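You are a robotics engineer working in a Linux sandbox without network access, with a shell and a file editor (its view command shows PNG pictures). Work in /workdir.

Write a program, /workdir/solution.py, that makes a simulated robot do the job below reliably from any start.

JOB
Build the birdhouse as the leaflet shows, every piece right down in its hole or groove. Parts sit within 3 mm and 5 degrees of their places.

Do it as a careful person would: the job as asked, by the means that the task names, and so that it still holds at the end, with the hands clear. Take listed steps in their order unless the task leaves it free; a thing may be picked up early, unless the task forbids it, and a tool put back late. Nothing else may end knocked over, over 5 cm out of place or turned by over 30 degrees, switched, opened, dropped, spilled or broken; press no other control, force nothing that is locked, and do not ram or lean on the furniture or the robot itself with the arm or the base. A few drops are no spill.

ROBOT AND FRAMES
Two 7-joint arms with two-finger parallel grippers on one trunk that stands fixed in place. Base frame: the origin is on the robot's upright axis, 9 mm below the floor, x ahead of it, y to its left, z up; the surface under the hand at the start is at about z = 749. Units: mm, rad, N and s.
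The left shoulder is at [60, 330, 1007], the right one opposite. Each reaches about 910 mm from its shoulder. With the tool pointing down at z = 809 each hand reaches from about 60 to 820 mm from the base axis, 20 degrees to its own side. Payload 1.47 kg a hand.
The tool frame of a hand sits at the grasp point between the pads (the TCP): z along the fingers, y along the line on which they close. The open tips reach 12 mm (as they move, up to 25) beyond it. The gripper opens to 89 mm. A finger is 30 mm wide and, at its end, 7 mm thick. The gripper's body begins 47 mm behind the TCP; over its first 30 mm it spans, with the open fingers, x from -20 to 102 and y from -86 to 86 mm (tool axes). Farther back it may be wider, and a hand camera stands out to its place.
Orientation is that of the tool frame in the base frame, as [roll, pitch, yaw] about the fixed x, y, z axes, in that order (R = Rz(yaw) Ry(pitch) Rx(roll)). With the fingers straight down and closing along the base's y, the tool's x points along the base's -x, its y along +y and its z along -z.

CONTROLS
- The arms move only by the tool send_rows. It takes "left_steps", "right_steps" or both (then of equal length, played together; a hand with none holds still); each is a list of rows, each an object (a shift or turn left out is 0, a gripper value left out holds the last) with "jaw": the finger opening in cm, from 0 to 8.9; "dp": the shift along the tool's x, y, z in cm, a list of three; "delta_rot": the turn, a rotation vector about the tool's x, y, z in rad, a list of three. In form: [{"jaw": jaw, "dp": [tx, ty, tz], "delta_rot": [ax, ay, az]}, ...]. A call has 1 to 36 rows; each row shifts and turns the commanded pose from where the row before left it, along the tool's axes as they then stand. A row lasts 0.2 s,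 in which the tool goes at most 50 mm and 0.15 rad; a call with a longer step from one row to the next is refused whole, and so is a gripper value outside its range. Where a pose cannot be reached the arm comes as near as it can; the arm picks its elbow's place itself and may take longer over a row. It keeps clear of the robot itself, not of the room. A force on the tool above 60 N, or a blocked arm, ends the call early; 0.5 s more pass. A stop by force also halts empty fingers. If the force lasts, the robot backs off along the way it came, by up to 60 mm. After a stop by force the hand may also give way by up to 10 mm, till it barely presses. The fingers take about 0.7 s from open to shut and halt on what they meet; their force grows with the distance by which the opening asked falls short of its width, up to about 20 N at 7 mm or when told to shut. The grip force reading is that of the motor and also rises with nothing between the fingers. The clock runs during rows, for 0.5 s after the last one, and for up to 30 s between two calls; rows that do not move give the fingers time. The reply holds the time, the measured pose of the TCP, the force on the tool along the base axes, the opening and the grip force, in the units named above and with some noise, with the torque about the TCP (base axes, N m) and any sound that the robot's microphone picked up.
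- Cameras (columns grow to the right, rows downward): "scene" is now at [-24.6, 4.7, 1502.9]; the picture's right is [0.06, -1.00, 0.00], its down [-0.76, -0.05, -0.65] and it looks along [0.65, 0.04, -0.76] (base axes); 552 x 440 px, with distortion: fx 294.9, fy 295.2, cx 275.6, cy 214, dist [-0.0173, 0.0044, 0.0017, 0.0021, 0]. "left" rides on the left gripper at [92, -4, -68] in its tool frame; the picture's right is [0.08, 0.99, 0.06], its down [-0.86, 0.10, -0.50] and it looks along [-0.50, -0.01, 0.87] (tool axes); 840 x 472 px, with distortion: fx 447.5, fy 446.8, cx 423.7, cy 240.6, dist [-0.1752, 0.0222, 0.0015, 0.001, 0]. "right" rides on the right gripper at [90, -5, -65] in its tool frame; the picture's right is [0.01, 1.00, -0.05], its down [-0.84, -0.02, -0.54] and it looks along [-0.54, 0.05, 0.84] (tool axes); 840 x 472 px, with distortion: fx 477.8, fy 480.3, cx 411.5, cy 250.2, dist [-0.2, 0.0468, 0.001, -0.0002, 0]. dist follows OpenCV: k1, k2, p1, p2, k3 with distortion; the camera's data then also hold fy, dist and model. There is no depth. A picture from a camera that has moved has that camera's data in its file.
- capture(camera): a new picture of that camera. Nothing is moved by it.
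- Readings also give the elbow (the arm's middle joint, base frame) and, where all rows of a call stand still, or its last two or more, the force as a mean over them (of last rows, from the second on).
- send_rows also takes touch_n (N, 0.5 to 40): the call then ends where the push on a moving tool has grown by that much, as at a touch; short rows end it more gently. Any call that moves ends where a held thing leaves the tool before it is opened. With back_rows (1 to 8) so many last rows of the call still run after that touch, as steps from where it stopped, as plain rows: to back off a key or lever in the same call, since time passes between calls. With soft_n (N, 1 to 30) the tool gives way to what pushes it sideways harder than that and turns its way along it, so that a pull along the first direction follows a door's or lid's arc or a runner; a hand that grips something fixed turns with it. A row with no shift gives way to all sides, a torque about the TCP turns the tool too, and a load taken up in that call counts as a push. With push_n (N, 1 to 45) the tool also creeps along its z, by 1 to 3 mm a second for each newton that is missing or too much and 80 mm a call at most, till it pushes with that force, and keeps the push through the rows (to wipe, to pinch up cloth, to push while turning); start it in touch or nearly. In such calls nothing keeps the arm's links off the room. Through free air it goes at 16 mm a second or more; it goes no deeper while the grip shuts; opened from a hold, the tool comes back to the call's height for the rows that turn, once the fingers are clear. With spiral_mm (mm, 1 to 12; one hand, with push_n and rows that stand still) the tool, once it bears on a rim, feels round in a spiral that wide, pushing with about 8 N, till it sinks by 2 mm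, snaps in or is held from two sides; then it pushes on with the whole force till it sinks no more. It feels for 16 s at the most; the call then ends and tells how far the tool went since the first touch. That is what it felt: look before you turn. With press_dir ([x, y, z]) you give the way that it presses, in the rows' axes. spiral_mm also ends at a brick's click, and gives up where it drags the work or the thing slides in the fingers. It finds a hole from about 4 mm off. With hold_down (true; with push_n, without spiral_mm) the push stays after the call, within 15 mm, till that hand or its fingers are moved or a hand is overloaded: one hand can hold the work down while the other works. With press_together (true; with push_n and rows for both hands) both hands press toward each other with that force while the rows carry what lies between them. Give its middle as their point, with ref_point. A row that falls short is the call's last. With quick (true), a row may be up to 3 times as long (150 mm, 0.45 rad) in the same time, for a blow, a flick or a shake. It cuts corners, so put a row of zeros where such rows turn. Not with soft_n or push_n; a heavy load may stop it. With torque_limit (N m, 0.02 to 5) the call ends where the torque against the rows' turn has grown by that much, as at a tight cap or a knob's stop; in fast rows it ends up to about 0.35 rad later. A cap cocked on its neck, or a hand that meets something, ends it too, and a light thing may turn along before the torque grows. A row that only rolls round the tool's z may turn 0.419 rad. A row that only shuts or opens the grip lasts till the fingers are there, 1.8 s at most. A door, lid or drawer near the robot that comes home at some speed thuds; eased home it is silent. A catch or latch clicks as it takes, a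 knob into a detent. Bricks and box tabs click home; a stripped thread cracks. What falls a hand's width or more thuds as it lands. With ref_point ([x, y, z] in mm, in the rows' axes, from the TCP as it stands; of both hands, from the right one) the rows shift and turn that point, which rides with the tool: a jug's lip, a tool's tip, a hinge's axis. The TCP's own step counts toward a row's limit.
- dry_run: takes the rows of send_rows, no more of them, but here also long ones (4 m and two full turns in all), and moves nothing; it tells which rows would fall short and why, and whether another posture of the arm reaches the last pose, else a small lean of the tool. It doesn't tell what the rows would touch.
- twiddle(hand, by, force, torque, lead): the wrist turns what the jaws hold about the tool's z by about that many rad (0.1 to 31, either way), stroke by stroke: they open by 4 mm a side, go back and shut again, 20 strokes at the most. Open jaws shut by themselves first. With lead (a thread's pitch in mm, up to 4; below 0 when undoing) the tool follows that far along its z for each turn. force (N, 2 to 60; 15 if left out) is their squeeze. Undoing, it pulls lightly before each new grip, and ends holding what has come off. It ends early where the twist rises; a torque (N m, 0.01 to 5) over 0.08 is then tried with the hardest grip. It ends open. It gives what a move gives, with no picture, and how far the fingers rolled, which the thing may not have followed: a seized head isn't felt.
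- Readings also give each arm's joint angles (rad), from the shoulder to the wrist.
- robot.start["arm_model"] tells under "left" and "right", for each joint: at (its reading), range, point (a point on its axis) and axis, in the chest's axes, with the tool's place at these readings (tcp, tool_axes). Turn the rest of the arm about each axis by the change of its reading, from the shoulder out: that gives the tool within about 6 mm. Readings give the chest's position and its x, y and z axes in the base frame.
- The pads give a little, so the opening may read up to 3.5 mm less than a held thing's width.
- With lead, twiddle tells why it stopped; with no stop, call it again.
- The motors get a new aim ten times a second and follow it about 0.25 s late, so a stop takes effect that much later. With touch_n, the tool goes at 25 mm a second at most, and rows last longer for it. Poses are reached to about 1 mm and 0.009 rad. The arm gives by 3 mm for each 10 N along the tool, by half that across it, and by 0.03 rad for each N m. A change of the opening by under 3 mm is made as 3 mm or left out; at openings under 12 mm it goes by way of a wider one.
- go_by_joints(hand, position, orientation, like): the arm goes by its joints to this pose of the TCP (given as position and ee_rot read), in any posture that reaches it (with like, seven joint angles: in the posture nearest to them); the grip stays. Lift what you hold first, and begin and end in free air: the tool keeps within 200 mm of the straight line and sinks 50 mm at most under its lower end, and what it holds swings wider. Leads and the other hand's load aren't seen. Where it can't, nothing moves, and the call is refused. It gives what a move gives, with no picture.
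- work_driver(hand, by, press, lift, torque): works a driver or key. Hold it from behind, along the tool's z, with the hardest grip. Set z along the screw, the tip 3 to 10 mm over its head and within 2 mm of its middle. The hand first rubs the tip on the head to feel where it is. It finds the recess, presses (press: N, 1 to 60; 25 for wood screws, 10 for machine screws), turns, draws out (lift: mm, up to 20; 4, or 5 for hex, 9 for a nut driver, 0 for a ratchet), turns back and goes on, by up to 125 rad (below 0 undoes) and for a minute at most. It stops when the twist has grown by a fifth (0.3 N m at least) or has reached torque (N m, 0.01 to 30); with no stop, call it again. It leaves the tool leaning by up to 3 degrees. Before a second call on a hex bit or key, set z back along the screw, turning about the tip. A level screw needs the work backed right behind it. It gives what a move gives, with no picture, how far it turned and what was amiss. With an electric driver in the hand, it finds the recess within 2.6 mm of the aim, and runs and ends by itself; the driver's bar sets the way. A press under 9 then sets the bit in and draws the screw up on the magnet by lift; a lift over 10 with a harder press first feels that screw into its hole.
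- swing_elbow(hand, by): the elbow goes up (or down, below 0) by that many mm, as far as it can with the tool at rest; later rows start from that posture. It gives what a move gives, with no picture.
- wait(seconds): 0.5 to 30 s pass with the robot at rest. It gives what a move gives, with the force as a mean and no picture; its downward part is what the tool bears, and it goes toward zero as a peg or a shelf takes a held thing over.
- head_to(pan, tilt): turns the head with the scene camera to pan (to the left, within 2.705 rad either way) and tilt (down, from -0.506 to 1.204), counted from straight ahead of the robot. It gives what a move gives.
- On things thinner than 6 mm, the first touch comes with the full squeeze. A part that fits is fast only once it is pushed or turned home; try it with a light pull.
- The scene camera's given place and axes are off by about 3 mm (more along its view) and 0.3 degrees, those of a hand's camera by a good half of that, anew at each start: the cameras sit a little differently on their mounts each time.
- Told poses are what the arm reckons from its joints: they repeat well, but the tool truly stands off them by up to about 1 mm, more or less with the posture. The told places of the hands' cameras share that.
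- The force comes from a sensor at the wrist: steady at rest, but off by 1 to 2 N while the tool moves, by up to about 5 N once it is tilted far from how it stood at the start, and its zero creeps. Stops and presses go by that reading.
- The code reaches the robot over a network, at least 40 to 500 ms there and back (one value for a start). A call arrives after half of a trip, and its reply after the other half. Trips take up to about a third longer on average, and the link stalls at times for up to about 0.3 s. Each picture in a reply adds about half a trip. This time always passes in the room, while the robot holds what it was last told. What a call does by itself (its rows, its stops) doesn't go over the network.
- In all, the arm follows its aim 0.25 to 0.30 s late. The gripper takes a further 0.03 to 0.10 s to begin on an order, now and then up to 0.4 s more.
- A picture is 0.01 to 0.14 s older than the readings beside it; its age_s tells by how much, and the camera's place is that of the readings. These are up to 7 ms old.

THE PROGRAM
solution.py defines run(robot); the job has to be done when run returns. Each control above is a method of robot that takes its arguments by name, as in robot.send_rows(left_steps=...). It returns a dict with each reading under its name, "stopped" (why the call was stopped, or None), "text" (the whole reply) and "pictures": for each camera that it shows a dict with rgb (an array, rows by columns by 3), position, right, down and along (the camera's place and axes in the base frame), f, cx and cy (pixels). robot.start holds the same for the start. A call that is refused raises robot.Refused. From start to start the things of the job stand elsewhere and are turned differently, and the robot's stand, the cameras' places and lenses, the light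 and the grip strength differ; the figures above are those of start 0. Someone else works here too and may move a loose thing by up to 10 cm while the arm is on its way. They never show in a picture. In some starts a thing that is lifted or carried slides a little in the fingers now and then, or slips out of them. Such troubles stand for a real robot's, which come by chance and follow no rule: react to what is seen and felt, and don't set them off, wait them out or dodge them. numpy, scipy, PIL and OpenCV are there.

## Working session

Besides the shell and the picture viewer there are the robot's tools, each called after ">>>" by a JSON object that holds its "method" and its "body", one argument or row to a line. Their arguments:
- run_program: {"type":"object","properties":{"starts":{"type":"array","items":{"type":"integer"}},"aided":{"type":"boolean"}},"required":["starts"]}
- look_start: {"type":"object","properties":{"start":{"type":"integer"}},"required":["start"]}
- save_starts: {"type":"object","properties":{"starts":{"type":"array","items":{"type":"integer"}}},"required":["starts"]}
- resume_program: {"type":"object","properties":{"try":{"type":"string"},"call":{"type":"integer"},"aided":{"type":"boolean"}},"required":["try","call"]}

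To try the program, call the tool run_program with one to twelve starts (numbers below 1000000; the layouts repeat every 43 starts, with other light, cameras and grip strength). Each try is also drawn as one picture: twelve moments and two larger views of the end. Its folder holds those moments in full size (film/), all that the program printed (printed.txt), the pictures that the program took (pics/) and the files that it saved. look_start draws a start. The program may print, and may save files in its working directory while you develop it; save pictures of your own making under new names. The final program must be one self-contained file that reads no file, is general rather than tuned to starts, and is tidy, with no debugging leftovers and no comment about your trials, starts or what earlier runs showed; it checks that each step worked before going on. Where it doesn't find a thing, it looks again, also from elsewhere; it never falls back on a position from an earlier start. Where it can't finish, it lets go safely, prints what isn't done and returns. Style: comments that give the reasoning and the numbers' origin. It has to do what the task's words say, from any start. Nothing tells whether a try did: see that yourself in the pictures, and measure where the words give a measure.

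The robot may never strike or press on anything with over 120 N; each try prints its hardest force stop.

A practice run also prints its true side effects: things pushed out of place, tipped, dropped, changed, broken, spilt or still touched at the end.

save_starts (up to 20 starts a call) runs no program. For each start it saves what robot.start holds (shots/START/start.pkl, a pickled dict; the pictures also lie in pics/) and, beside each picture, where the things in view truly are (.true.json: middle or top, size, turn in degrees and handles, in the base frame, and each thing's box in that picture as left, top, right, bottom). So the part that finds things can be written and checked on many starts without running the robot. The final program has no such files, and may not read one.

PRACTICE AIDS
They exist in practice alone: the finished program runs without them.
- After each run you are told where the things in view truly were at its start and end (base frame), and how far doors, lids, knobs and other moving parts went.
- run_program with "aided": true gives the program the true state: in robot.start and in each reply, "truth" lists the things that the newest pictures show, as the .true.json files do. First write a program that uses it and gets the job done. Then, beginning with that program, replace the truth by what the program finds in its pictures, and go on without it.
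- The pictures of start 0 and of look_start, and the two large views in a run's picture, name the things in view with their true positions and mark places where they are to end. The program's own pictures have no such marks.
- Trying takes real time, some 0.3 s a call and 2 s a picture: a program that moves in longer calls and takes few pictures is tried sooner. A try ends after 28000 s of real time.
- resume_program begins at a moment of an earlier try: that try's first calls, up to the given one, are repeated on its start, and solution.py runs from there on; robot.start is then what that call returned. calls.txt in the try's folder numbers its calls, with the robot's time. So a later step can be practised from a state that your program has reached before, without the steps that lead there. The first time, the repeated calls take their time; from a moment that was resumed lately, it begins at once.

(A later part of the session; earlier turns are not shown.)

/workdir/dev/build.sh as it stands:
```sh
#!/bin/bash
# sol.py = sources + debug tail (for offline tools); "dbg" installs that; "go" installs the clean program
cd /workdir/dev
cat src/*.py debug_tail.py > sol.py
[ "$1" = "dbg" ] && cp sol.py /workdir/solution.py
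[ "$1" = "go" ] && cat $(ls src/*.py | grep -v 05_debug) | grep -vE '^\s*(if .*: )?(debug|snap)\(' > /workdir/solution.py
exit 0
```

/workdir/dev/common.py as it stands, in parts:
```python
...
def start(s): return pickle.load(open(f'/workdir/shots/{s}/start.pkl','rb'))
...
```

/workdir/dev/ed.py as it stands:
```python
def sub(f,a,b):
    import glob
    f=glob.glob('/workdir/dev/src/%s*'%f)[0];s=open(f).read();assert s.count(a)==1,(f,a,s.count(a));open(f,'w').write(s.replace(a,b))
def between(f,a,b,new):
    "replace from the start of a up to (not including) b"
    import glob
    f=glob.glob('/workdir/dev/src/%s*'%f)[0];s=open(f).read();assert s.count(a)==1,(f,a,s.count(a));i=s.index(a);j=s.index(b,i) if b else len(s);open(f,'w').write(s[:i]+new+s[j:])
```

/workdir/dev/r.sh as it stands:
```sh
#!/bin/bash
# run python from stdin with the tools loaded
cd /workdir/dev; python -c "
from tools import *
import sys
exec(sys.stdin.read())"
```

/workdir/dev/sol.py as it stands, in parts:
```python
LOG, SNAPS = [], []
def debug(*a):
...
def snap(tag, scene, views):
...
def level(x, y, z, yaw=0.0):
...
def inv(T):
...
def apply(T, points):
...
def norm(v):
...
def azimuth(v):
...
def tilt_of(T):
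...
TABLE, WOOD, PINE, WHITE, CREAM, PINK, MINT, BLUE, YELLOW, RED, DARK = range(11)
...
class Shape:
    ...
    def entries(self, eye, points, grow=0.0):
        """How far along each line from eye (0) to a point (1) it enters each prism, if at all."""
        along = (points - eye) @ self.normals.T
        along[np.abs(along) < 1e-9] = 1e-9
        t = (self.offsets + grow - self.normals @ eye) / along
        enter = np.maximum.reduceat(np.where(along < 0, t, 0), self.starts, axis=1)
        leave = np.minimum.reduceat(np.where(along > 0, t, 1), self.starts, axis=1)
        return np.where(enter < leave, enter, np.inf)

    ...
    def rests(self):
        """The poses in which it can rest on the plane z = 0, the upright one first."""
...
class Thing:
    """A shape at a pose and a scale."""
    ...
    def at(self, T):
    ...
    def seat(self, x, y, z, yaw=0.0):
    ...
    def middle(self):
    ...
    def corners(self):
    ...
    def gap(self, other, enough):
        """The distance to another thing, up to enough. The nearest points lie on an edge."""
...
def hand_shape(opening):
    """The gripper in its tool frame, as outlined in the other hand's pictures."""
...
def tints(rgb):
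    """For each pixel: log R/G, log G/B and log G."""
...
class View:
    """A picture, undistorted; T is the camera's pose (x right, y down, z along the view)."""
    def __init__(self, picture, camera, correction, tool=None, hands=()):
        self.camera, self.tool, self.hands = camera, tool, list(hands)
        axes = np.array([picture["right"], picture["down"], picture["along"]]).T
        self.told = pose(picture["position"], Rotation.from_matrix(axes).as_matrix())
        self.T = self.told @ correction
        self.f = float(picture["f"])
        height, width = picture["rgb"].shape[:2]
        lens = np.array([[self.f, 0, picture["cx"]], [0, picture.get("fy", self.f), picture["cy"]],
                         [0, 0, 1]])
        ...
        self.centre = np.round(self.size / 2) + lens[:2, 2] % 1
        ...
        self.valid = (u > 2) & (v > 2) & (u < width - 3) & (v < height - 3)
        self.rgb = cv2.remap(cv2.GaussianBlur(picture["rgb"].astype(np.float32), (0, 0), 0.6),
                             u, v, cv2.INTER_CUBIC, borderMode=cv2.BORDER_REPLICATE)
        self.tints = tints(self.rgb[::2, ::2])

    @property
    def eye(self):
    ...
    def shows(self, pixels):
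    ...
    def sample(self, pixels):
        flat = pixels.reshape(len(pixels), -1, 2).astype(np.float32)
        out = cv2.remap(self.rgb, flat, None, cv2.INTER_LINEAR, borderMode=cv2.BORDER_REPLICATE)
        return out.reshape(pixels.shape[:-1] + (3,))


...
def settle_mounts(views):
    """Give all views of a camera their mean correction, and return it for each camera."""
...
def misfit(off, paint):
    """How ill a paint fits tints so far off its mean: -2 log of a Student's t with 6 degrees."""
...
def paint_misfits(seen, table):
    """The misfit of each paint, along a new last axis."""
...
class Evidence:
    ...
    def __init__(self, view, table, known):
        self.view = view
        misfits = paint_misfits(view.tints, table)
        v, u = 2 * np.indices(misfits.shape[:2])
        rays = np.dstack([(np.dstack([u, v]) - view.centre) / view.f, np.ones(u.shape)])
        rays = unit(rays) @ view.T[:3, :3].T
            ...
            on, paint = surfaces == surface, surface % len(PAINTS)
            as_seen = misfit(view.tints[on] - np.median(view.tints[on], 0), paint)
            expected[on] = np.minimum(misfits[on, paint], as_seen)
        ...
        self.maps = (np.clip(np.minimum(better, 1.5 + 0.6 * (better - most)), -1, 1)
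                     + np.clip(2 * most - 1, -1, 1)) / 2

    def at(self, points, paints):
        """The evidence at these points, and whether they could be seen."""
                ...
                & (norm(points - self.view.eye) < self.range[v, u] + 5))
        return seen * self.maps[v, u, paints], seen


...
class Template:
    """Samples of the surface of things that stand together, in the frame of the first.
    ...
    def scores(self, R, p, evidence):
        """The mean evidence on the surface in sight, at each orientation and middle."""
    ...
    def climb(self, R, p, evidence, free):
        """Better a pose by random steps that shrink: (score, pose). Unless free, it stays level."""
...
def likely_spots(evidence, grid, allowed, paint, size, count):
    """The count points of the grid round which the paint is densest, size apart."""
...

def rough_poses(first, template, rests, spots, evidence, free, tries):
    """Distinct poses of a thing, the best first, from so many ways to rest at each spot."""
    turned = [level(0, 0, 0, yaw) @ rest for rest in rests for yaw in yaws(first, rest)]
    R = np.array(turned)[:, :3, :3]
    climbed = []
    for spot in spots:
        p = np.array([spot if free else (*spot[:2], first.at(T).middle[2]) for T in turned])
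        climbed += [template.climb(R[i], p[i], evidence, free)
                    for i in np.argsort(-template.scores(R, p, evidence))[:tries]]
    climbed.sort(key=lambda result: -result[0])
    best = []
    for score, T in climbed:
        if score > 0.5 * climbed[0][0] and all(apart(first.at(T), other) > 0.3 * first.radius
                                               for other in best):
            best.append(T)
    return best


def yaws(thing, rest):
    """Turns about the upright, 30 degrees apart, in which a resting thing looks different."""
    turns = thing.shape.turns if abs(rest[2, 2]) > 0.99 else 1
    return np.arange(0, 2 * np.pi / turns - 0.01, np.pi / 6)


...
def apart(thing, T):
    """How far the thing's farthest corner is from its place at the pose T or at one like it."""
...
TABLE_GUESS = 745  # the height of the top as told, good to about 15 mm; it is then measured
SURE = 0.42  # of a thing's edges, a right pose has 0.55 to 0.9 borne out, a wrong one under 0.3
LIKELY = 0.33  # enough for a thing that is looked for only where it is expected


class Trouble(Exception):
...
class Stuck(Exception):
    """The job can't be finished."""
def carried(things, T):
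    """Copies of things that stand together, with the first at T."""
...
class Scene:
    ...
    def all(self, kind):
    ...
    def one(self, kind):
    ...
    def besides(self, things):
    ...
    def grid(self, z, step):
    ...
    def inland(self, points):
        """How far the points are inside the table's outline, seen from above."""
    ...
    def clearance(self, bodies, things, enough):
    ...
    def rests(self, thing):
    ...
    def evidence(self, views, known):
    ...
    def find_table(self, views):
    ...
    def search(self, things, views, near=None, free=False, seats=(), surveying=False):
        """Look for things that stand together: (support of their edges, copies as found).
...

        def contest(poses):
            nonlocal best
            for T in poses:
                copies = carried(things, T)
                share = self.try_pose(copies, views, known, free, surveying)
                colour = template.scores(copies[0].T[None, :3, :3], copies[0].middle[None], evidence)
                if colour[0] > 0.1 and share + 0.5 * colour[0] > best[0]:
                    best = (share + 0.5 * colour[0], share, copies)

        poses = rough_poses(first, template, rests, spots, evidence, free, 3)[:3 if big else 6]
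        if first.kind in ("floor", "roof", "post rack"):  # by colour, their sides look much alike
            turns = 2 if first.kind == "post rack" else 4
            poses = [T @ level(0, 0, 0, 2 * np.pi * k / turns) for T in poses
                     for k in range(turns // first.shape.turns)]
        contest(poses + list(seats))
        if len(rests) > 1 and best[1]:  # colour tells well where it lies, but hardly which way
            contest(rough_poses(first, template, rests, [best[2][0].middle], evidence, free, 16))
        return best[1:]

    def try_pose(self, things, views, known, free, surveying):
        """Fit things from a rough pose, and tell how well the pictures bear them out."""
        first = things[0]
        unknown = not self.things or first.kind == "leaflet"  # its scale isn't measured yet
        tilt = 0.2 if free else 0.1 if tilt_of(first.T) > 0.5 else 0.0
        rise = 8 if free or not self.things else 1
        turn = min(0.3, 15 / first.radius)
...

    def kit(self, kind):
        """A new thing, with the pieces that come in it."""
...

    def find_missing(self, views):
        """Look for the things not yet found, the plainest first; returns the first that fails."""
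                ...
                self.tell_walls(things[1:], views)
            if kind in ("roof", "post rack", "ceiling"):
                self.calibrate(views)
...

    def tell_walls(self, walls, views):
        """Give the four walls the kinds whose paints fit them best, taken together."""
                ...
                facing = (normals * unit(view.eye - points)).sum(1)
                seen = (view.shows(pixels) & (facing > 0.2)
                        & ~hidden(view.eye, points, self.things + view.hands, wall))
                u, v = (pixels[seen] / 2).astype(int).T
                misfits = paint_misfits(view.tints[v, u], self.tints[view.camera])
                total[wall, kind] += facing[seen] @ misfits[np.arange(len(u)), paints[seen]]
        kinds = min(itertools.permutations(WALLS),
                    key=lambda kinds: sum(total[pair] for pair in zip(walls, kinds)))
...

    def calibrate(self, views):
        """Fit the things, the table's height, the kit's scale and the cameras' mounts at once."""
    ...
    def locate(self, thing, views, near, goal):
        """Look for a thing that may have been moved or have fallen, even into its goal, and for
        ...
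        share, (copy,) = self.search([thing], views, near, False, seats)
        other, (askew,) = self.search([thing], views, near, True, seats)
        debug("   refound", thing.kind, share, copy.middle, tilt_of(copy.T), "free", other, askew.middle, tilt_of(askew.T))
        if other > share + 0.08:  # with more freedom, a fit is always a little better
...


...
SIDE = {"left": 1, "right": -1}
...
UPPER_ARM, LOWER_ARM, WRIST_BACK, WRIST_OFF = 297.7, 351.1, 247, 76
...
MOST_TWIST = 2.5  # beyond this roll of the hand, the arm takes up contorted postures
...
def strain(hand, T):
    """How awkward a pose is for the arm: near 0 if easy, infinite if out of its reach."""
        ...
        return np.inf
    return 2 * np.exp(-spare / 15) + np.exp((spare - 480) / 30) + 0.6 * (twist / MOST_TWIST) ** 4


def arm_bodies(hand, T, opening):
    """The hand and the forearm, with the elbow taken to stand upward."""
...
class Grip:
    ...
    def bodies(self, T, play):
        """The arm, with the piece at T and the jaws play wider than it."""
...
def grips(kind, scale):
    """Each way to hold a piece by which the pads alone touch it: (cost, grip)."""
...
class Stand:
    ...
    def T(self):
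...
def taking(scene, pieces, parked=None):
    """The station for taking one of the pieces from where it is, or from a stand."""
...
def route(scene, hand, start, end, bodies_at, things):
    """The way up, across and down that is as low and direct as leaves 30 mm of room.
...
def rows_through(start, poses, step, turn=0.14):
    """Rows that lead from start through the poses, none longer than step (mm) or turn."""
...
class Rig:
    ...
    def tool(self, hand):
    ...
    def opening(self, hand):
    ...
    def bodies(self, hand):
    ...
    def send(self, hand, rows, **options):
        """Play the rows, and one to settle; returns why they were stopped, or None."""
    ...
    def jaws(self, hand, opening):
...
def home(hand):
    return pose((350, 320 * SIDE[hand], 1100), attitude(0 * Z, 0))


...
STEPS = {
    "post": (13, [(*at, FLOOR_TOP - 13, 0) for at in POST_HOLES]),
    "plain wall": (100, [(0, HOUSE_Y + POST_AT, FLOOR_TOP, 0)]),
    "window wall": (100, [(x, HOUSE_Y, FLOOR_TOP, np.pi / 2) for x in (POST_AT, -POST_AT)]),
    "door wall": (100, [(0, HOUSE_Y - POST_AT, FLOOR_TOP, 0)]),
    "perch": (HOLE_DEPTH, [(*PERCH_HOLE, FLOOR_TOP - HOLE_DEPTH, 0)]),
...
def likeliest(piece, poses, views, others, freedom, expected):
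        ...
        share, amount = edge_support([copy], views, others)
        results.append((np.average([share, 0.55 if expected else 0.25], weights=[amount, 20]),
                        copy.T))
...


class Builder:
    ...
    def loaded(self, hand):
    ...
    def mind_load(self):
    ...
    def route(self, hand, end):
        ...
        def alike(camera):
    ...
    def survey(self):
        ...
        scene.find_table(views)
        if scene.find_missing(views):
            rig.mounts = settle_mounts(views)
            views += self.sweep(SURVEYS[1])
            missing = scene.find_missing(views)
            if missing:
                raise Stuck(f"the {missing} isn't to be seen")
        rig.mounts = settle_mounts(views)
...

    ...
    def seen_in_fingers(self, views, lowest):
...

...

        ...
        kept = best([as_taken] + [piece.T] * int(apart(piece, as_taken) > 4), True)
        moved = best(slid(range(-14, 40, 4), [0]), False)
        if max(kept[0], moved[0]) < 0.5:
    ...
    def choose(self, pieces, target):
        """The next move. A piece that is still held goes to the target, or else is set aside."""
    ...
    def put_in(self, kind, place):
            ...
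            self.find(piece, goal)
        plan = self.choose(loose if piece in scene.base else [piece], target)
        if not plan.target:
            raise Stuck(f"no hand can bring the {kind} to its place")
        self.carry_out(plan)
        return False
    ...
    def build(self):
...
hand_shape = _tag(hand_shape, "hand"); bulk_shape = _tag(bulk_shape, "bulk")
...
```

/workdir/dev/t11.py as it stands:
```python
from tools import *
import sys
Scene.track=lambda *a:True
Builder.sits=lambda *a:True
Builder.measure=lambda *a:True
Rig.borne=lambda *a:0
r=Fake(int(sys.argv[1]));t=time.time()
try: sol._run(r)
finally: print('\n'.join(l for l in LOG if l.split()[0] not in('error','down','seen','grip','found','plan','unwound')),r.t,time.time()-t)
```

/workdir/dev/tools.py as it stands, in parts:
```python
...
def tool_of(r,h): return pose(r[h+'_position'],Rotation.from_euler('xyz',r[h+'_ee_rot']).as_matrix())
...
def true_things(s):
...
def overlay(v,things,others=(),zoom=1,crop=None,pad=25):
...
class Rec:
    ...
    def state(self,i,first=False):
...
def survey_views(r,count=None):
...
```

```bash
cd /workdir/runs; ls 015_start12/pics | grep png | tr '\n' ' '; head -c 600 015_start12/pics/$(ls 015_start12/pics | grep json | sed -n 5p); echo; cut -d' ' -f2,4 015_start12/calls.txt | tr '\n' ';'; cd ../dev; ./r.sh <<'E'
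for s in (10,11,13,30):
    r=Rec(s);t=0;o_=[]
    for i,(name,k,o,l) in enumerate(r.calls):
        if not isinstance(o,str) and 'time' in o:
            if o['time']-t>14: o_.append((i,round(o['time']-t)))
            t=o['time']
    print(s,o_)
E
```

```text
000_left.png 000_right.png 000_scene.png 006_left.png 009_left.png 011_left.png 013_left.png 017_right.png 019_right.png 022_right.png 025_right.png 029_scene.png 035_left.png 041_left.png 046_left.png 053_right.png 059_right.png 064_right.png {"position": [666.9, 332.4, 1235.8], "right": [0.052, -0.9976, -0.0459], "down": [-0.9887, -0.0449, -0.1435], "along": [0.1412, 0.0529, -0.9885], "f": 418.0, "cx": 410.6, "cy": 231.0, "fy": 417.8, "dist": [-0.1739, 0.0673, -0.0018, -0.0013, 0], "model": "radial", "age_s": 0.125}
3.2 go_by_joints;6.9 go_by_joints;8.1 head_to;9.7 send_rows;9.7 capture;12.0 send_rows;12.0 capture;14.1 send_rows;14.1 capture;16.0 send_rows;16.0 capture;18.1 send_rows;19.7 send_rows;19.7 capture;22.0 send_rows;22.0 capture;24.1 send_rows;24.1 capture;26.0 send_rows;27.2 go_by_joints;27.2 capture;29.3 send_rows;30.6 go_by_joints;30.6 capture;58.1 dry_run;64.0 send_rows;65.6 send_rows;65.7 capture;66.3 dry_run;74.1 send_rows;75.5 send_rows;76.5 send_rows;76.5 capture;77.1 dry_run;83.9 send_rows;84.6 send_rows;84.7 capture;88.9 send_rows;89.4 dry_run;95.0 send_rows;96.8 send_rows;96.8 capture;97.3 dry_run;105.1 send_rows;106.3 send_rows;107.3 send_rows;107.3 capture;107.9 dry_run;113.8 send_rows;114.6 send_rows;114.7 capture;118.7 send_rows;10 [(23, 34), (53, 35), (127, 14)]
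11 [(23, 32), (51, 36), (446, 20)]
13 [(23, 33), (51, 37), (110, 19)]
30 [(25, 31), (53, 35), (408, 14)]
```

```bash
cd /workdir/dev; cat > t16.py <<'E'
from tools import *
import json,resource,faulthandler
faulthandler.enable()
sol.debug=lambda *a: print(*a,resource.getrusage(0).ru_maxrss//1000,'MB',round(time.process_time()),flush=True)
sol.snap=lambda *a:0
st=start(12);V=[]
lens={h:inv(tool_of(st,h))@View(st['pictures'][h],h,np.eye(4)).T for h in SIDE}
for f in sorted(glob.glob('/workdir/runs/015_start12/pics/*.png'))[3:]:
    p=json.load(open(f[:-4]+'.json'));p['rgb']=cv2.imread(f)[...,::-1].copy();c=f.split('_')[-1][:-4]
    v=View(p,c,np.eye(4))
    v.hands=[b for h in SIDE if h!=c for b in arm_bodies(h,home(h),89)]
    if c!='scene': v.tool=v.T@inv(lens[c]);v.hands.append(Thing('hand',v.tool,shape=hand_shape(89)))
    V.append(v)
S=Scene();S.find_table(V[:9]);S.find_missing(V[:9]);m=settle_mounts(V[:9])
for v in V: v.T=v.told@m[v.camera]
for _ in range(3): S.calibrate(V);settle_mounts(V)
for kind in ('perch','chimney'):
    goal=S.one('floor').seat(*STEPS[kind][1][0]);p=Thing(kind,goal,S.scale)
    print(S.locate(p,V,None,goal));S.things.append(p)
E
timeout 400 python t16.py 2>&1 | grep -v track | cut -c1-200
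```

```text
found roof 0.6720057759695045 458 MB 7
found post rack 0.6782621857472113 460 MB 13
found floor 0.8033555247471788 460 MB 17
found wall rack 0.7718318238935827 460 MB 22
found ceiling 0.7981998015311591 460 MB 26
found leaflet 0.6234423153727113 469 MB 31
   refound perch 0.6530082049949045 [633.76  40.07 771.91] 0.0 free 0.6625678341877166 [633.83  40.05 772.08] 0.010167913693630995 517 MB 77
(np.True_, array([633.76,  40.07, 771.91]))
   refound chimney 0.6591129886251161 [ 651.63 -253.44  766.15] 1.4901161193847656e-08 free 0.6558871982100872 [ 651.49 -253.35  766.29] 0.010565174154327995 517 MB 115
(np.True_, array([ 651.63, -253.44,  766.15]))
```

```bash
cd /workdir/dev; ./r.sh <<'E'
r=Rec(16);V=survey_views(r,9);S=Scene();S.find_table(V);print(S.table.corners[:4],S.tints,S.inland(np.array([326,427,750.])))
tp=S.try_pose
def spy(things,*a):
    b=things[0].middle.copy();sh=tp(things,*a);print('  ',b,things[0].middle,round(np.degrees(azimuth(things[0].T[:3,0]))),round(sh,2));return sh
S.try_pose=spy
sh,(t,)=S.search(S.kit('roof'),V,surveying=True)
grid([overlay(v,[t],zoom=.6) for v in (V[0],V[3],V[8])],3)
E
```

```text
[[ 260.61 -513.04    0.  ]
 [ 943.01 -466.93    0.  ]
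 [ 857.37  800.47    0.  ]
 [ 174.98  754.36    0.  ]] {'right': array([-0.08,  0.28,  4.72]), 'scene': array([-0.04,  0.33,  4.67]), 'left': array([-0.07,  0.22,  4.87])} 128.61218087730043
   [757.17 147.29 789.  ] [763.06 152.33 761.52] 94 0.21
   [757.17 147.29 789.  ] [754.06 149.82 778.17] -176 0.32
   [761.5   98.52 789.  ] [759.69 100.04 786.36] 97 0.17
   [761.5   98.52 789.  ] [763.89 103.99 782.51] -175 0.31
   [759.97 105.49 789.  ] [768.97 104.75 784.95] 5 0.31
   [759.97 105.49 789.  ] [771.22 105.21 764.52] 95 0.2
```

View /workdir/dev/a.png

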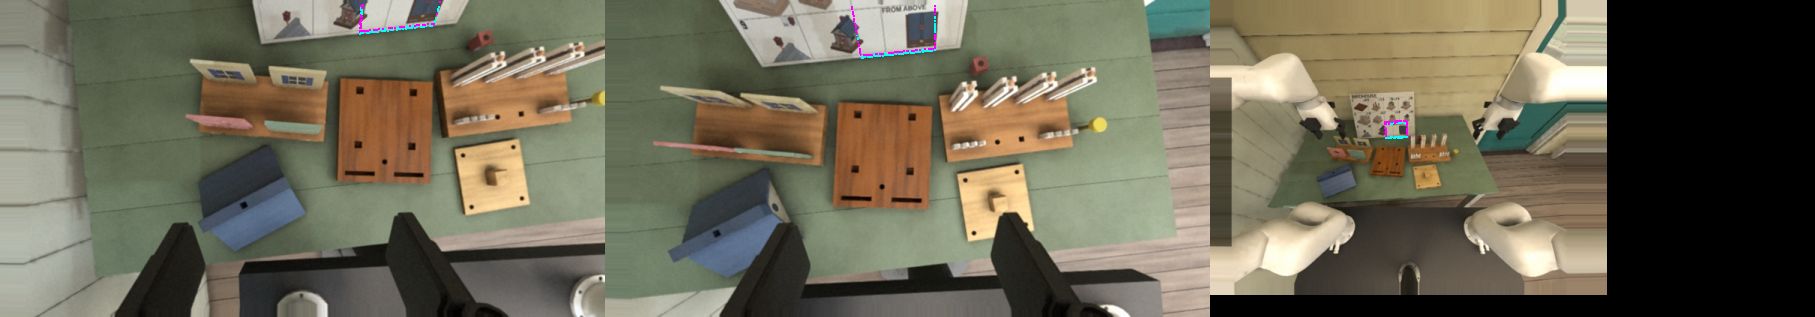

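```bash
cd /workdir/dev; free -m | head -2; cat /sys/fs/cgroup/memory.max /sys/fs/cgroup/memory.events /sys/fs/cgroup/memory.peak 2>/dev/null | tr '\n' ' '; echo; ls -l --time-style=full-iso ../runs/015_start*/film.png | cut -c40-; ./r.sh <<'E'
r=Rec(16);V=survey_views(r,9);S=Scene();S.find_table(V)
E=S.evidence(V,[])
ims=[]
for i in (0,3,7,8):
    m=E[i].maps[...,BLUE];ims+=[V[i].rgb[::2,::2].clip(0,255).astype(np.uint8),np.dstack([(127*(m+1)).astype(np.uint8)]*3)]
grid(ims,4)
t=[t for t in true_things(16) if t.kind=='roof'][0]
tm=Template([t],True);print(tm.scores(t.T[None,:3,:3],t.middle[None],E))
g=S.grid(790,8);sp=likely_spots(E,g,S.inland(g)>40,BLUE,100,5);print(sp)
for T in rough_poses(t,tm,S.rests(t)[:1],sp,E,False,3): print(t.at(T).middle,tm.scores(T[None,:3,:3],t.at(T).middle[None],E))
E
```

```text
               total        used        free      shared  buff/cache   available
Mem:            3983         347        3246          13         622        3636

1-01 00:00:00.000000000 +0000 ../runs/015_start10/film.png
1-01 00:00:00.000000000 +0000 ../runs/015_start11/film.png
1-01 00:00:00.000000000 +0000 ../runs/015_start12/film.png
1-01 00:00:00.000000000 +0000 ../runs/015_start13/film.png
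1-01 00:00:00.000000000 +0000 ../runs/015_start14/film.png
1-01 00:00:00.000000000 +0000 ../runs/015_start15/film.png
1-01 00:00:00.000000000 +0000 ../runs/015_start16/film.png
1-01 00:00:00.000000000 +0000 ../runs/015_start17/film.png
1-01 00:00:00.000000000 +0000 ../runs/015_start18/film.png
1-01 00:00:00.000000000 +0000 ../runs/015_start20/film.png
1-01 00:00:00.000000000 +0000 ../runs/015_start30/film.png
1-01 00:00:00.000000000 +0000 ../runs/015_start32/film.png
[0.51]
[array([318.98, 414.96, 790.  ]), array([734.98,  54.96, 790.  ]), array([726.98, 182.96, 790.  ]), array([286.98, 510.96, 790.  ]), array([406.98, 366.96, 790.  ])]
[760.58 124.66 791.44] [0.56]
[765.35 104.08 791.44] [0.56]
[756.65 185.52 791.44] [0.54]
[769.43  66.78 791.44] [0.54]
[757.22 195.82 791.44] [0.53]
[750.03 248.74 791.44] [0.53]
[330.27 413.42 791.44] [0.52]
[316.16 405.56 791.44] [0.44]
[303.51 432.57 791.44] [0.3]
[303.78 445.45 791.44] [0.29]
```

View /workdir/dev/a.png

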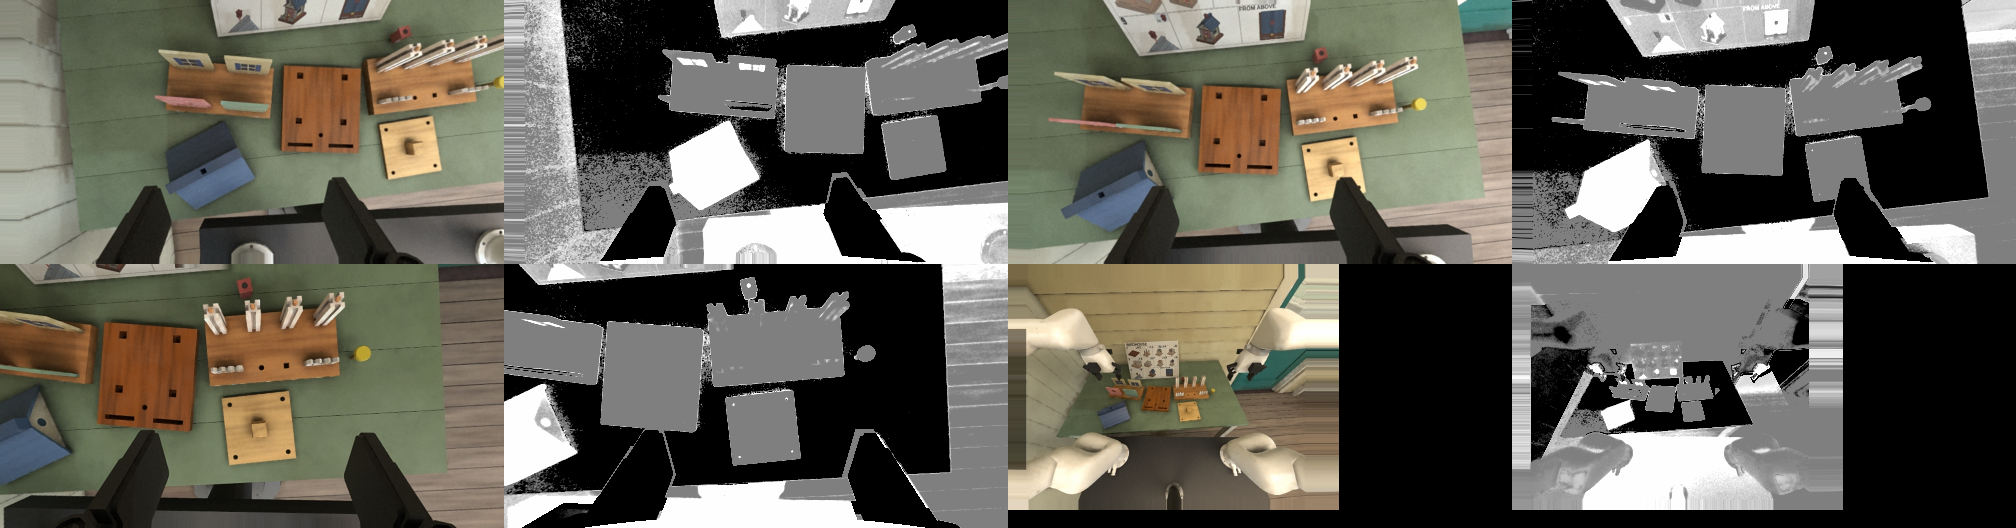

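```bash
cd /workdir/runs; cut -c1-150 015_start18/log.txt | grep -B5 -A4 "lacks 59" ; echo; cut -c1-150 015_start14/log.txt | grep -B5 -A7 "lacks 17"; echo;  cut -c1-150 015_start18/log.txt | grep -B4 -A32 "held thing left" | grep -vE "track|base"; cd ../dev; ./r.sh <<'E'
for s,key in ((18,'lacks 59'),(14,'lacks 17')):
  r=Rec(s);n=[i for i,l in enumerate(r.log) if key in l][0]
  for i,(name,k,o,l) in enumerate(r.calls):
    if n<=l<=n+1 and not isinstance(o,str) and 'left_position' in o: print(s,i,name,list(k)[0],o['left_position'],o['right_position'],[x for x in o['text'].split('\n') if 'short' in x or 'clear' in x])
E
```

```text
   in fingers 0.432 0.415 
   measure slid [0.57 1.11 0.29] [-0.59  0.1   0.03] err [0.61 1.28 1.23] [ 0.45 -0.28  0.36] #83
   check 0.579 0.546 [0.06 0.43 0.62] [-0.56  0.17  0.24] #84
ceiling (0, 26)
 plan 0.225 ('left', np.float64(29.54895890677213), 0) to floor [522.66   6.93 852.9 ] play 14 t 767.9
   route lacks 59.33
   travel off left [-42.67   3.25   0.4 ] [ 0.02  0.02 -0.29] [ 335.71 -240.51  987.8 ] [0.915, 0.41, 0.222, 1.459, -0.099, 1.253, -0.278]
   TROUBLE the left arm didn't get where it was sent
 plan 0.429 ('right', np.float64(29.54895890677213), 0) to floor [522.66   6.93 852.9 ] play 14 t 794.0
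   vantage refused 11.945

   in fingers 0.701 0.692 
   measure slid [-0.17 -0.11 -0.1 ] [-0.61  0.    0.05] err [0.52 0.13 1.06] [-0.21  0.04  0.09] #100
   check 0.67 0.573 [0.73 0.01 0.5 ] [ 0.11 -0.05  0.27] #101
roof (0, 26)
 plan 0.046 ('right', np.float64(20.74252546225616), 0) to floor [ 516.09 -138.39  864.69] play 14 t 1006.1
   route lacks 17.049
   travel off right [-44.27  27.16  -0.6 ] [-0.   -0.    0.18] [328.82 237.9  979.  ] [0.641, 0.496, 0.564, 1.415, -0.269, 1.306, -0.113]
REFUSED go_by_joints it found no way there; nothing moved
   unwound [ 0.64  0.5   0.56  1.42 -0.27  1.31 -0.11] [ 0.64  0.5   0.56  1.42 -0.27  1.31 -0.11]
   TROUBLE the right arm didn't get where it was sent
 plan 0.276 ('right', np.float64(20.74252546225616), 0.15) to floor [ 516.09 -138.39  864.69] play 14 t 1026.3
   unwound [ 0.63  0.49  0.62  1.48 -0.25  1.12 -0.24] [ 0.94  0.43  0.21  1.48 -0.03  1.1  -0.37]
   track roof 0.682 [-0.34  0.28 -0.07] #102

 plan 0.059 ('right', np.float64(23.639167125417703), 0) to floor [567.06 -53.76 742.  ] play 14 t 216.0
   grip 23.9 23.639 [0.1, 1.0, 0.7] off [-0.56 -0.09  0.45]
   stopped stopped in row 13 (right hand): the held thing left the tool; the commanded pose is now the measured one
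   TOUCHED at [567.9 -54.1 878.6] for [567.06 -53.2  862.86]
   in fingers 0.518 0.664 SLID
   measure slid [ -1.24   0.45 -44.52] [-0.19  0.66  0.02] err [ -1.15   1.56 110.48] [-0.19  0.66  0.27] #26
   in fingers 0.673 0.612 
   measure slid [ -0.34   0.52 -44.58] [-0.23  0.53 -0.12] err [ 0.66 -0.25 28.56] [-0.14 -0.06 -0.3 ] #27
   in fingers 0.685 0.629 
   measure slid [ -0.21   0.68 -44.2 ] [-0.26  0.55 -0.1 ] err [ 0.31  0.39 16.76] [ 0.02  0.04 -0.15] #28
   error [ 0.31  0.39 16.76] [ 0.02  0.04 -0.15]
   down [0.97 0.22 0.56] [-1.1, 0.2, 5.5] False
   in fingers 0.681 0.628 
   measure slid [ -0.48   0.56 -44.47] [-0.24  0.7  -0.16] err [0.4  0.36 0.25] [-0.07  0.21 -0.08] #29
   check 0.635 0.621 [0.44 0.35 0.32] [0.16 0.08 0.08] #30
post (55, -29)
 plan 0.081 ('right', np.float64(23.639167125417703), 0) to floor [475.99  69.17 741.67] play 14 t 273.3
   grip 23.6 23.639 [0.1, 1.1, 0.0] off [-0.37  0.26  0.07]
   in fingers 0.612 0.592 
   measure slid [ 0.58 -0.02  0.31] [-0.19  0.1  -0.27] err [ 0.39 -1.27 28.37] [-0.39 -0.05  0.01] #33
   in fingers 0.621 0.6 
   measure slid [ 0.71  0.12 -0.03] [-0.19  0.17 -0.12] err [-1.12 -0.18 16.28] [0.31 0.04 0.15] #34
   error [-1.57  0.12 17.28] [-0.13  0.64  0.15]
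   down [-0.79  0.49  0.28] [-0.5, 0.2, 3.5] False
   in fingers 0.686 0.658 
   measure slid [ 0.5  -0.27 -0.04] [ 0.51 -0.18 -0.16] err [-0.07  1.42  0.21] [0.56 0.17 0.04] #35
18 421 send_rows right_steps [351.2, 373.2, 987.8] [530.9, -154.5, 1053.3] []
18 422 send_rows right_steps [351.2, 373.2, 987.8] [532.0, -154.6, 1052.9] []
18 423 send_rows right_steps [351.2, 373.2, 987.8] [532.0, -154.6, 1052.9] []
18 424 send_rows right_steps [351.2, 373.1, 987.8] [348.8, -320.3, 1099.9] []
18 425 go_by_joints hand [351.3, 373.2, 987.8] [349.1, -320.3, 1099.9] []
18 426 send_rows left_steps [338.4, -197.8, 987.4] [348.9, -320.7, 1100.5] ['left hand out of reach, approached as far as the arm can: row 33 (row 33: the arm would meet the other arm; short by 7.0 mm and 0.052 rad)']
14 496 send_rows left_steps [473.1, 22.5, 1279.4] [516.4, -138.6, 979.1] []
14 497 send_rows left_steps [473.1, 22.5, 1279.3] [516.4, -138.6, 979.1] []
14 498 send_rows left_steps [351.6, 319.7, 1098.6] [516.4, -138.7, 979.0] []
14 499 send_rows right_steps [351.6, 319.7, 1098.5] [353.3, 192.1, 979.6] ['right hand out of reach, approached as far as the arm can: row 11 (row 11: the arm would meet the other arm; short by 13.0 mm and 0.052 rad)']
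```

```bash
cd /workdir/dev; ./r.sh <<'E'
r=Rec(10);S,V=r.state(35)
p=[t for t in S.all('post') if tilt_of(t.T)>1][0];print(p.T)
src=taking(S,[p])
ok=[(c+src.best(g)[0],g.style,g.T[:3,3]) for c,g in grips('post',p.scale) if src.best(g)[1]]
print(len(ok),sorted(ok,key=lambda x:x[0])[:5])
best=[]
for c,g in grips('post',p.scale):
    for st in src.stands:
        T=st.T@g.T
        if g.hand=='left' and T[2,2]<-.4 and st.play==7:
            b=g.bodies(st.T,7);gaps=[(round(b[0].gap(t,25),1),t.kind) for t in S.besides([p])]
            best.append((min(gaps),round(b[0].corners[:,2].min()-S.z,1),g.style[2],round(strain('left',T),1)))
print(sorted(best,reverse=True)[:8])
grid([overlay(v,[p],S.things,zoom=500,crop=[p],pad=120) for v in V[:4]],4)
E
```

```text
[[ -1.    -0.01  -0.1  551.05]
 [ -0.1   -0.     1.   242.6 ]
 [ -0.01   1.    -0.   759.32]
 [  0.     0.     0.     1.  ]]
0 []
[((np.float64(-0.7), 'post'), np.float64(8.4), 1.3, np.float64(0.1)), ((np.float64(-0.7), 'post'), np.float64(8.4), -1.3, np.float64(0.1)), ((np.float64(-1.4), 'post'), np.float64(1.6), -1.3, np.float64(0.1)), ((np.float64(-1.8), 'post'), np.float64(1.6), 1.3, np.float64(0.1)), ((np.float64(-3.1), 'roof'), np.float64(-1.1), 1.05, np.float64(0.1)), ((np.float64(-3.1), 'post'), np.float64(5.0), 1.05, np.float64(0.1)), ((np.float64(-3.1), 'post'), np.float64(5.0), -1.05, np.float64(0.2)), ((np.float64(-3.3), 'roof'), np.float64(5.5), 1.57, np.float64(0.1))]
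```

View /workdir/dev/a.png

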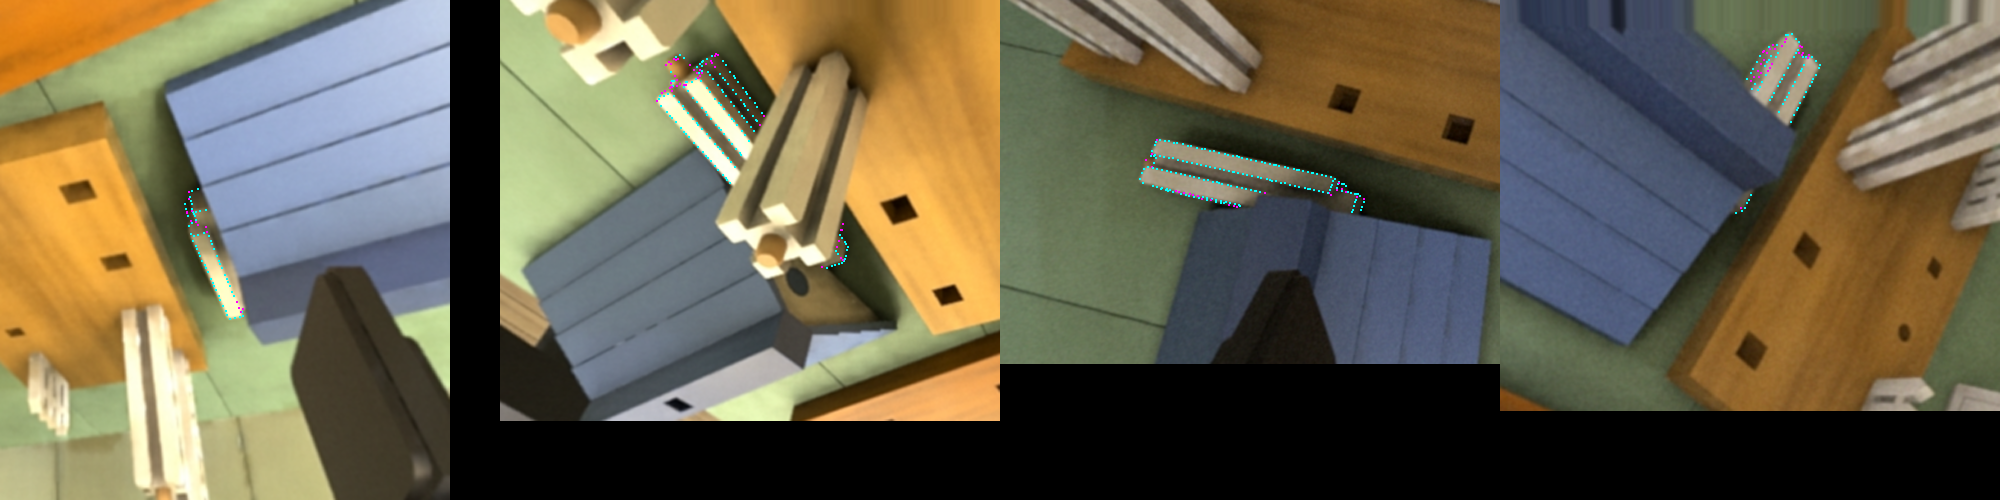

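```bash
cd /workdir/dev; python - <<'E'
from ed import *
# memory
sub('30','''        self.rgb = cv2.remap(cv2.GaussianBlur(picture["rgb"].astype(np.float32), (0, 0), 0.6),
                             u, v, cv2.INTER_CUBIC, borderMode=cv2.BORDER_REPLICATE)
        self.tints = tints(self.rgb[::2, ::2])
''','''        smooth = cv2.GaussianBlur(picture["rgb"].astype(np.uint16) * 128, (0, 0), 0.6)
        self.fine = cv2.remap(smooth, u, v, cv2.INTER_CUBIC, borderMode=cv2.BORDER_REPLICATE)
''')
sub('30','''        out = cv2.remap(self.rgb, flat, None, cv2.INTER_LINEAR, borderMode=cv2.BORDER_REPLICATE)
        return out.reshape(pixels.shape[:-1] + (3,))''','''        out = cv2.remap(self.fine, flat, None, cv2.INTER_LINEAR, borderMode=cv2.BORDER_REPLICATE)
        return out.reshape(pixels.shape[:-1] + (3,)) / np.float32(128)''')
sub('40','''        misfits = paint_misfits(view.tints, table)
        v, u = 2 * np.indices(misfits.shape[:2])
''','''        v, u = np.mgrid[:view.size[1]:2, :view.size[0]:2]
        seen = tints(view.sample(np.dstack([u, v])))
        misfits = paint_misfits(seen, table)
''')
sub('40','misfit(view.tints[on] - np.median(view.tints[on], 0), paint)','misfit(seen[on] - np.median(seen[on], 0), paint)')
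sub('40','''                     + np.clip(2 * most - 1, -1, 1)) / 2
''','''                     + np.clip(2 * most - 1, -1, 1)).astype(np.float16) / 2
''')
sub('40','return seen * self.maps[v, u, paints], seen','return seen * self.maps[v, u, paints].astype(float), seen')
sub('50','''                u, v = (pixels[seen] / 2).astype(int).T
                misfits = paint_misfits(view.tints[v, u], self.tints[view.camera])
                total[wall, kind] += facing[seen] @ misfits[np.arange(len(u)), paints[seen]]
''','''                misfits = paint_misfits(tints(view.sample(pixels)), self.tints[view.camera])
                total[wall, kind] += (seen * facing) @ misfits[np.arange(len(paints)), paints]
''')
sub('50','''                seen = (view.shows(pixels) & (facing > 0.2)''','''                seen = (view.shows(pixels) & (facing > 0.2)''')
# diverse candidates
between('40','def rough_poses','def yaws','''def rough_poses(first, template, rests, spots, evidence, free, tries):
    """Distinct poses of a thing, from so many tries at each spot. The better come first, but
    those near a better one are put back, lest one false spot crowd the others out."""
    turned = [level(0, 0, 0, yaw) @ rest for rest in rests for yaw in yaws(first, rest)]
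    R = np.array(turned)[:, :3, :3]
    climbed = []
    for spot in spots:
        p = np.array([spot if free else (*spot[:2], first.at(T).middle[2]) for T in turned])
        climbed += [template.climb(R[i], p[i], evidence, free)
                    for i in np.argsort(-template.scores(R, p, evidence))[:tries]]
    climbed.sort(key=lambda result: -result[0])
    ranked = []
    for score, T in climbed:
        thing = first.at(T)
        near = [t for _, t in ranked if norm(t.middle - thing.middle) < thing.radius]
        if score > 0.5 * climbed[0][0] and all(apart(t, T) > 0.3 * t.radius for t in near):
            ranked.append((score * 0.85 ** len(near), thing))
    return [thing.T for _, thing in sorted(ranked, key=lambda result: -result[0])]


''')
between('50','        def contest(poses)','    def try_pose','''        def contest(poses):
            nonlocal best
            for T in poses:
                copies = carried(things, T)
                share, copy = self.try_pose(copies, views, known, free, surveying), copies[0]
                colour = template.scores(copy.T[None, :3, :3], copy.middle[None], evidence)[0]
                if (colour > 0.1 and share + 0.5 * colour > best[0]
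                        and (surveying or self.clearance([copy], known, 0) > -4)):
                    best = (share + 0.5 * colour, share, copies)

        # By colour, the sides of these look much alike.
        ways = {"floor": (0, 1, 2, 3), "roof": (0, 1), "post rack": (0, 2)}.get(first.kind, (0,))
        contest(seats)
        for i, T in enumerate(rough_poses(first, template, rests, spots, evidence, free, 3)[:12]):
            if i < 2 or best[1] < PLAIN:
                contest(T @ level(0, 0, 0, k * np.pi / 2) for k in ways)
        if len(rests) > 1 and best[1]:  # colour tells well where it lies, but hardly which way
            contest(rough_poses(first, template, rests, [best[2][0].middle], evidence, free, 12))
        return best[1:]

''')
sub('50','''SURE = 0.42  # of a thing's edges, a right pose has 0.55 to 0.9 borne out, a wrong one under 0.3
''','''PLAIN = 0.55  # a right pose has from this share of its edges borne out up to 0.9
SURE = 0.42  # halfway from there to 0.3, the most that a wrong pose gets by chance
''')
sub('50','''        other, (askew,) = self.search([thing], views, near, True, seats)
''','''        near = (copy.middle, 0) if share > PLAIN else near
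        other, (askew,) = self.search([thing], views, near, True, seats + [copy.T])
''')
sub('80','0.55 if expected else 0.25','PLAIN if expected else 0.25')
sub('80','range(-14, 40, 4)','range(-14, 48, 4)')
sub('60','''    return 2 * np.exp(-spare / 15) + np.exp((spare - 480) / 30) + 0.6 * (twist / MOST_TWIST) ** 4
''','''    crossing = max(0, -SIDE[hand] * apply(T, -WRIST_BACK * Z)[1])  # into the other arm's room
    return (2 * np.exp(-spare / 15) + np.exp((spare - 480) / 30) + 0.6 * (twist / MOST_TWIST) ** 4
            + (crossing / 220) ** 2)
''')
sub('70','(350, 320 * SIDE[hand], 1100)','(340, 410 * SIDE[hand], 1100)')
sub('80','''        plan = self.choose(loose if piece in scene.base else [piece], target)
''','''        plan = self.choose(loose if piece in scene.base else [piece], target)
        if not plan.target:
            plan = self.choose(loose, target)
''')
E
cat >> debug_tail.py <<'E'
View.rgb = property(lambda self: self.fine / np.float32(128))
E
cat > drop_tail.py <<'E'
# practice only: let go of pieces in mid-carry, to exercise the recovery
DROP = {"plain wall": 1, "window wall": 1, "door wall": 1, "fence": 1, "perch": 1}
_B = {}
_binit = Builder.__init__
def _bi(self, robot):
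    _binit(self, robot); _B.update(b=self, rng=np.random.default_rng(int(robot.start["pictures"]["left"]["f"] * 10)), done=set(), armed=False)
Builder.__init__ = _bi
_insert = Builder.insert
def _ins(self, stand):
    _B["armed"] = self.load not in _B["done"] and _B["rng"].random() < DROP.get(self.load.kind, 0)
    _B["done"].add(self.load)
    return _insert(self, stand)
Builder.insert = _ins
_travel = Builder.travel
def _tr(self, hand, end):
    if not (_B["armed"] and self.loaded(hand)): return _travel(self, hand, end)
    _B["armed"] = False
    lack, across, down = self.route(hand, end)
    if lack > 15: return _travel(self, hand, end)
    rows = rows_through(self.rig.tool(hand), across, 45) + [{}]
    k = _B["rng"].integers(0, len(rows)); rows[k]["jaw"] = min(8.9, (self.rig.opening(hand) + 8) / 10)
    debug("   DROP", self.load.kind, k, len(rows))
    self.rig.send(hand, rows[:k + 2]); self.rig.jaws(hand, 0); self.mind_load()
    return _travel(self, hand, end)
Builder.travel = _tr
_persist = Builder.persist
def _ps(self, *a):
    try: _persist(self, *a)
    except Stuck as e:
        debug("   SKIP", e); snap("skip", self.scene, [])
        if self.load or "post" in str(e): raise
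Builder.persist = _ps
E
cat >> build.sh <<'E'
E
sed -i 's|^exit 0|[ "$1" = "drop" ] \&\& cat sol.py drop_tail.py > /workdir/solution.py\nexit 0|' build.sh
./build.sh drop; (python t11.py 1 2>&1 | tail -1) & timeout 400 python t16.py 2>&1 | grep -v track | cut -c1-200; wait; ./r.sh <<'E'
r=Rec(16);V=survey_views(r,9);S=Scene();S.find_table(V);print(S.find_missing(V),LOG)
E
```

```text
found roof 0.6716661988113346 379 MB 7
found post rack 0.6748967432405334 379 MB 12
found floor 0.8017786823085129 379 MB 17
found wall rack 0.7713063595301087 379 MB 22
found ceiling 0.7977146452074734 379 MB 26
found leaflet 0.6232143826796311 383 MB 32
   refound perch 0.6556639554089377 [633.76  40.08 771.93] 0.0 free 0.6625258713949304 [633.83  40.05 772.1 ] 0.009989100241862857 414 MB 58
(np.True_, array([633.76,  40.08, 771.93]))
   refound chimney 0.658525097631836 [ 651.64 -253.44  766.19] 1.4901161193847656e-08 free 0.6561600988002904 [ 651.49 -253.35  766.34] 0.010417393710379634 414 MB 77
(np.True_, array([ 651.64, -253.44,  766.19]))
DONE 623.8000000000017 113.87858295440674
None ['found roof 0.623', 'found post rack 0.438', 'found floor 0.814', 'found wall rack 0.775', 'found ceiling 0.76', 'found leaflet 0.701']
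```

```bash
cd /workdir/dev; python - <<'E'
from ed import *
sub('20','''        along = (points - eye) @ self.normals.T
''','''        if len(points) > 2000:  # in parts, to spare the memory
            return np.vstack([self.entries(eye, part, grow) for part in np.array_split(points, 2)])
        along = (points - eye) @ self.normals.T
''')
sub('50','''        if len(rests) > 1 and best[1]:''','''        if first.kind == "post rack":  # three of its posts also fit if it is taken one pitch off
            contest([best[2][0].seat(pitch, 0, 0) for pitch in (66, -66)])
        if len(rests) > 1 and best[1]:''')
between('50','    def find_missing','    def tell_walls','''    def find_missing(self, views, enough):
        """Look for the large things not yet found, the plainest first; returns those still missing.

        Each one found explains a part of the views, so that the others may then stand out."""
        def missing():
            return [kind for kind in LARGE if not self.all(kind)]

        before = missing()
        for kind in before:
            share, things = self.search(self.kit(kind), views, surveying=True)
            debug("found", kind, share)
            if share > enough:
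                self.things += things
                self.base.update({t: things[0] for t in things[1:]})
                if kind == "wall rack":
                    self.tell_walls(things[1:], views)
                if kind in ("roof", "post rack", "ceiling"):
                    self.calibrate(views)
        return before if missing() == before else self.find_missing(views, enough)

''')
sub('50','''LIKELY = 0.33  # enough for a thing that is looked for only where it is expected
''','''LIKELY = 0.33  # enough for a thing that is looked for only where it is expected
LARGE = ("roof", "floor", "post rack", "wall rack", "ceiling", "leaflet")
''')
sub('80','if scene.find_missing(views):','if scene.find_missing(views, (PLAIN + SURE) / 2):')
sub('80','''            missing = scene.find_missing(views)
            if missing:
                raise Stuck(f"the {missing} isn't to be seen")''','''            for kind in scene.find_missing(views, SURE):
                raise Stuck(f"the {kind} isn't to be seen")''')
sub('50','''        unknown = not self.things or first.kind == "leaflet"  # its scale isn't measured yet''','''        fresh = not self.besides(self.all("leaflet"))  # the table's height isn't measured yet
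        unknown = fresh or first.kind == "leaflet"  # nor is the thing's scale''')
sub('50','rise = 8 if free or not self.things else 1','rise = 8 if free or fresh else 1')
sub('50','if kind in ("roof", "post rack", "ceiling"):','if kind in ("roof", "floor", "post rack"):')
E
sed -i 's/S.find_missing(V)/S.find_missing(V,.485)/; s/S.find_missing(V\[:9\])/S.find_missing(V[:9],.485)/' t7.py t16.py
./build.sh drop; cat > t17.py <<'E'
# finder test on the surveys of recorded runs
from tools import *
import sys,resource
log=[]
sol.debug=lambda *a: log.append('%s %.2f'%(a[1][:6],a[2]))
for s in map(int,sys.argv[1:]):
    V=survey_views(Rec(s),9)
    t=time.time();S=Scene();S.find_table(V);log.clear();m=S.find_missing(V,.485)
    TT=true_things(s);bad=[]
    for th in S.things:
        c=[q for q in TT if q.kind==th.kind]
        if c and min(apart(th,q.T) for q in c)>6: bad.append((th.kind,round(min(apart(th,q.T) for q in c),1).item()))
    print(s,'%.0fs'%(time.time()-t),resource.getrusage(0).ru_maxrss//1000,m,', '.join(log),bad[:3],flush=True)
E
python t17.py 16 10 11 13 > /tmp/a & python t17.py 14 15 18 20; wait; cat /tmp/a
```

```text
14 28s 312 [] roof 0.60, floor 0.81, post r 0.67, wall r 0.77, ceilin 0.78, leafle 0.61 []
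15 28s 337 [] roof 0.65, floor 0.76, post r 0.73, wall r 0.76, ceilin 0.80, leafle 0.85 []
18 27s 339 [] roof 0.64, floor 0.78, post r 0.63, wall r 0.71, ceilin 0.73, leafle 0.76 []
20 28s 347 [] roof 0.66, floor 0.78, post r 0.70, wall r 0.73, ceilin 0.77, leafle 0.79 []
16 28s 222 [] roof 0.62, floor 0.80, post r 0.70, wall r 0.78, ceilin 0.76, leafle 0.68 []
10 28s 242 [] roof 0.68, floor 0.80, post r 0.66, wall r 0.71, ceilin 0.68, leafle 0.84 []
11 27s 323 [] roof 0.65, floor 0.75, post r 0.71, wall r 0.75, ceilin 0.77, leafle 0.84 [('post', 64.2)]
13 29s 342 [] roof 0.68, floor 0.77, post r 0.71, wall r 0.75, ceilin 0.76, leafle 0.83 []
```

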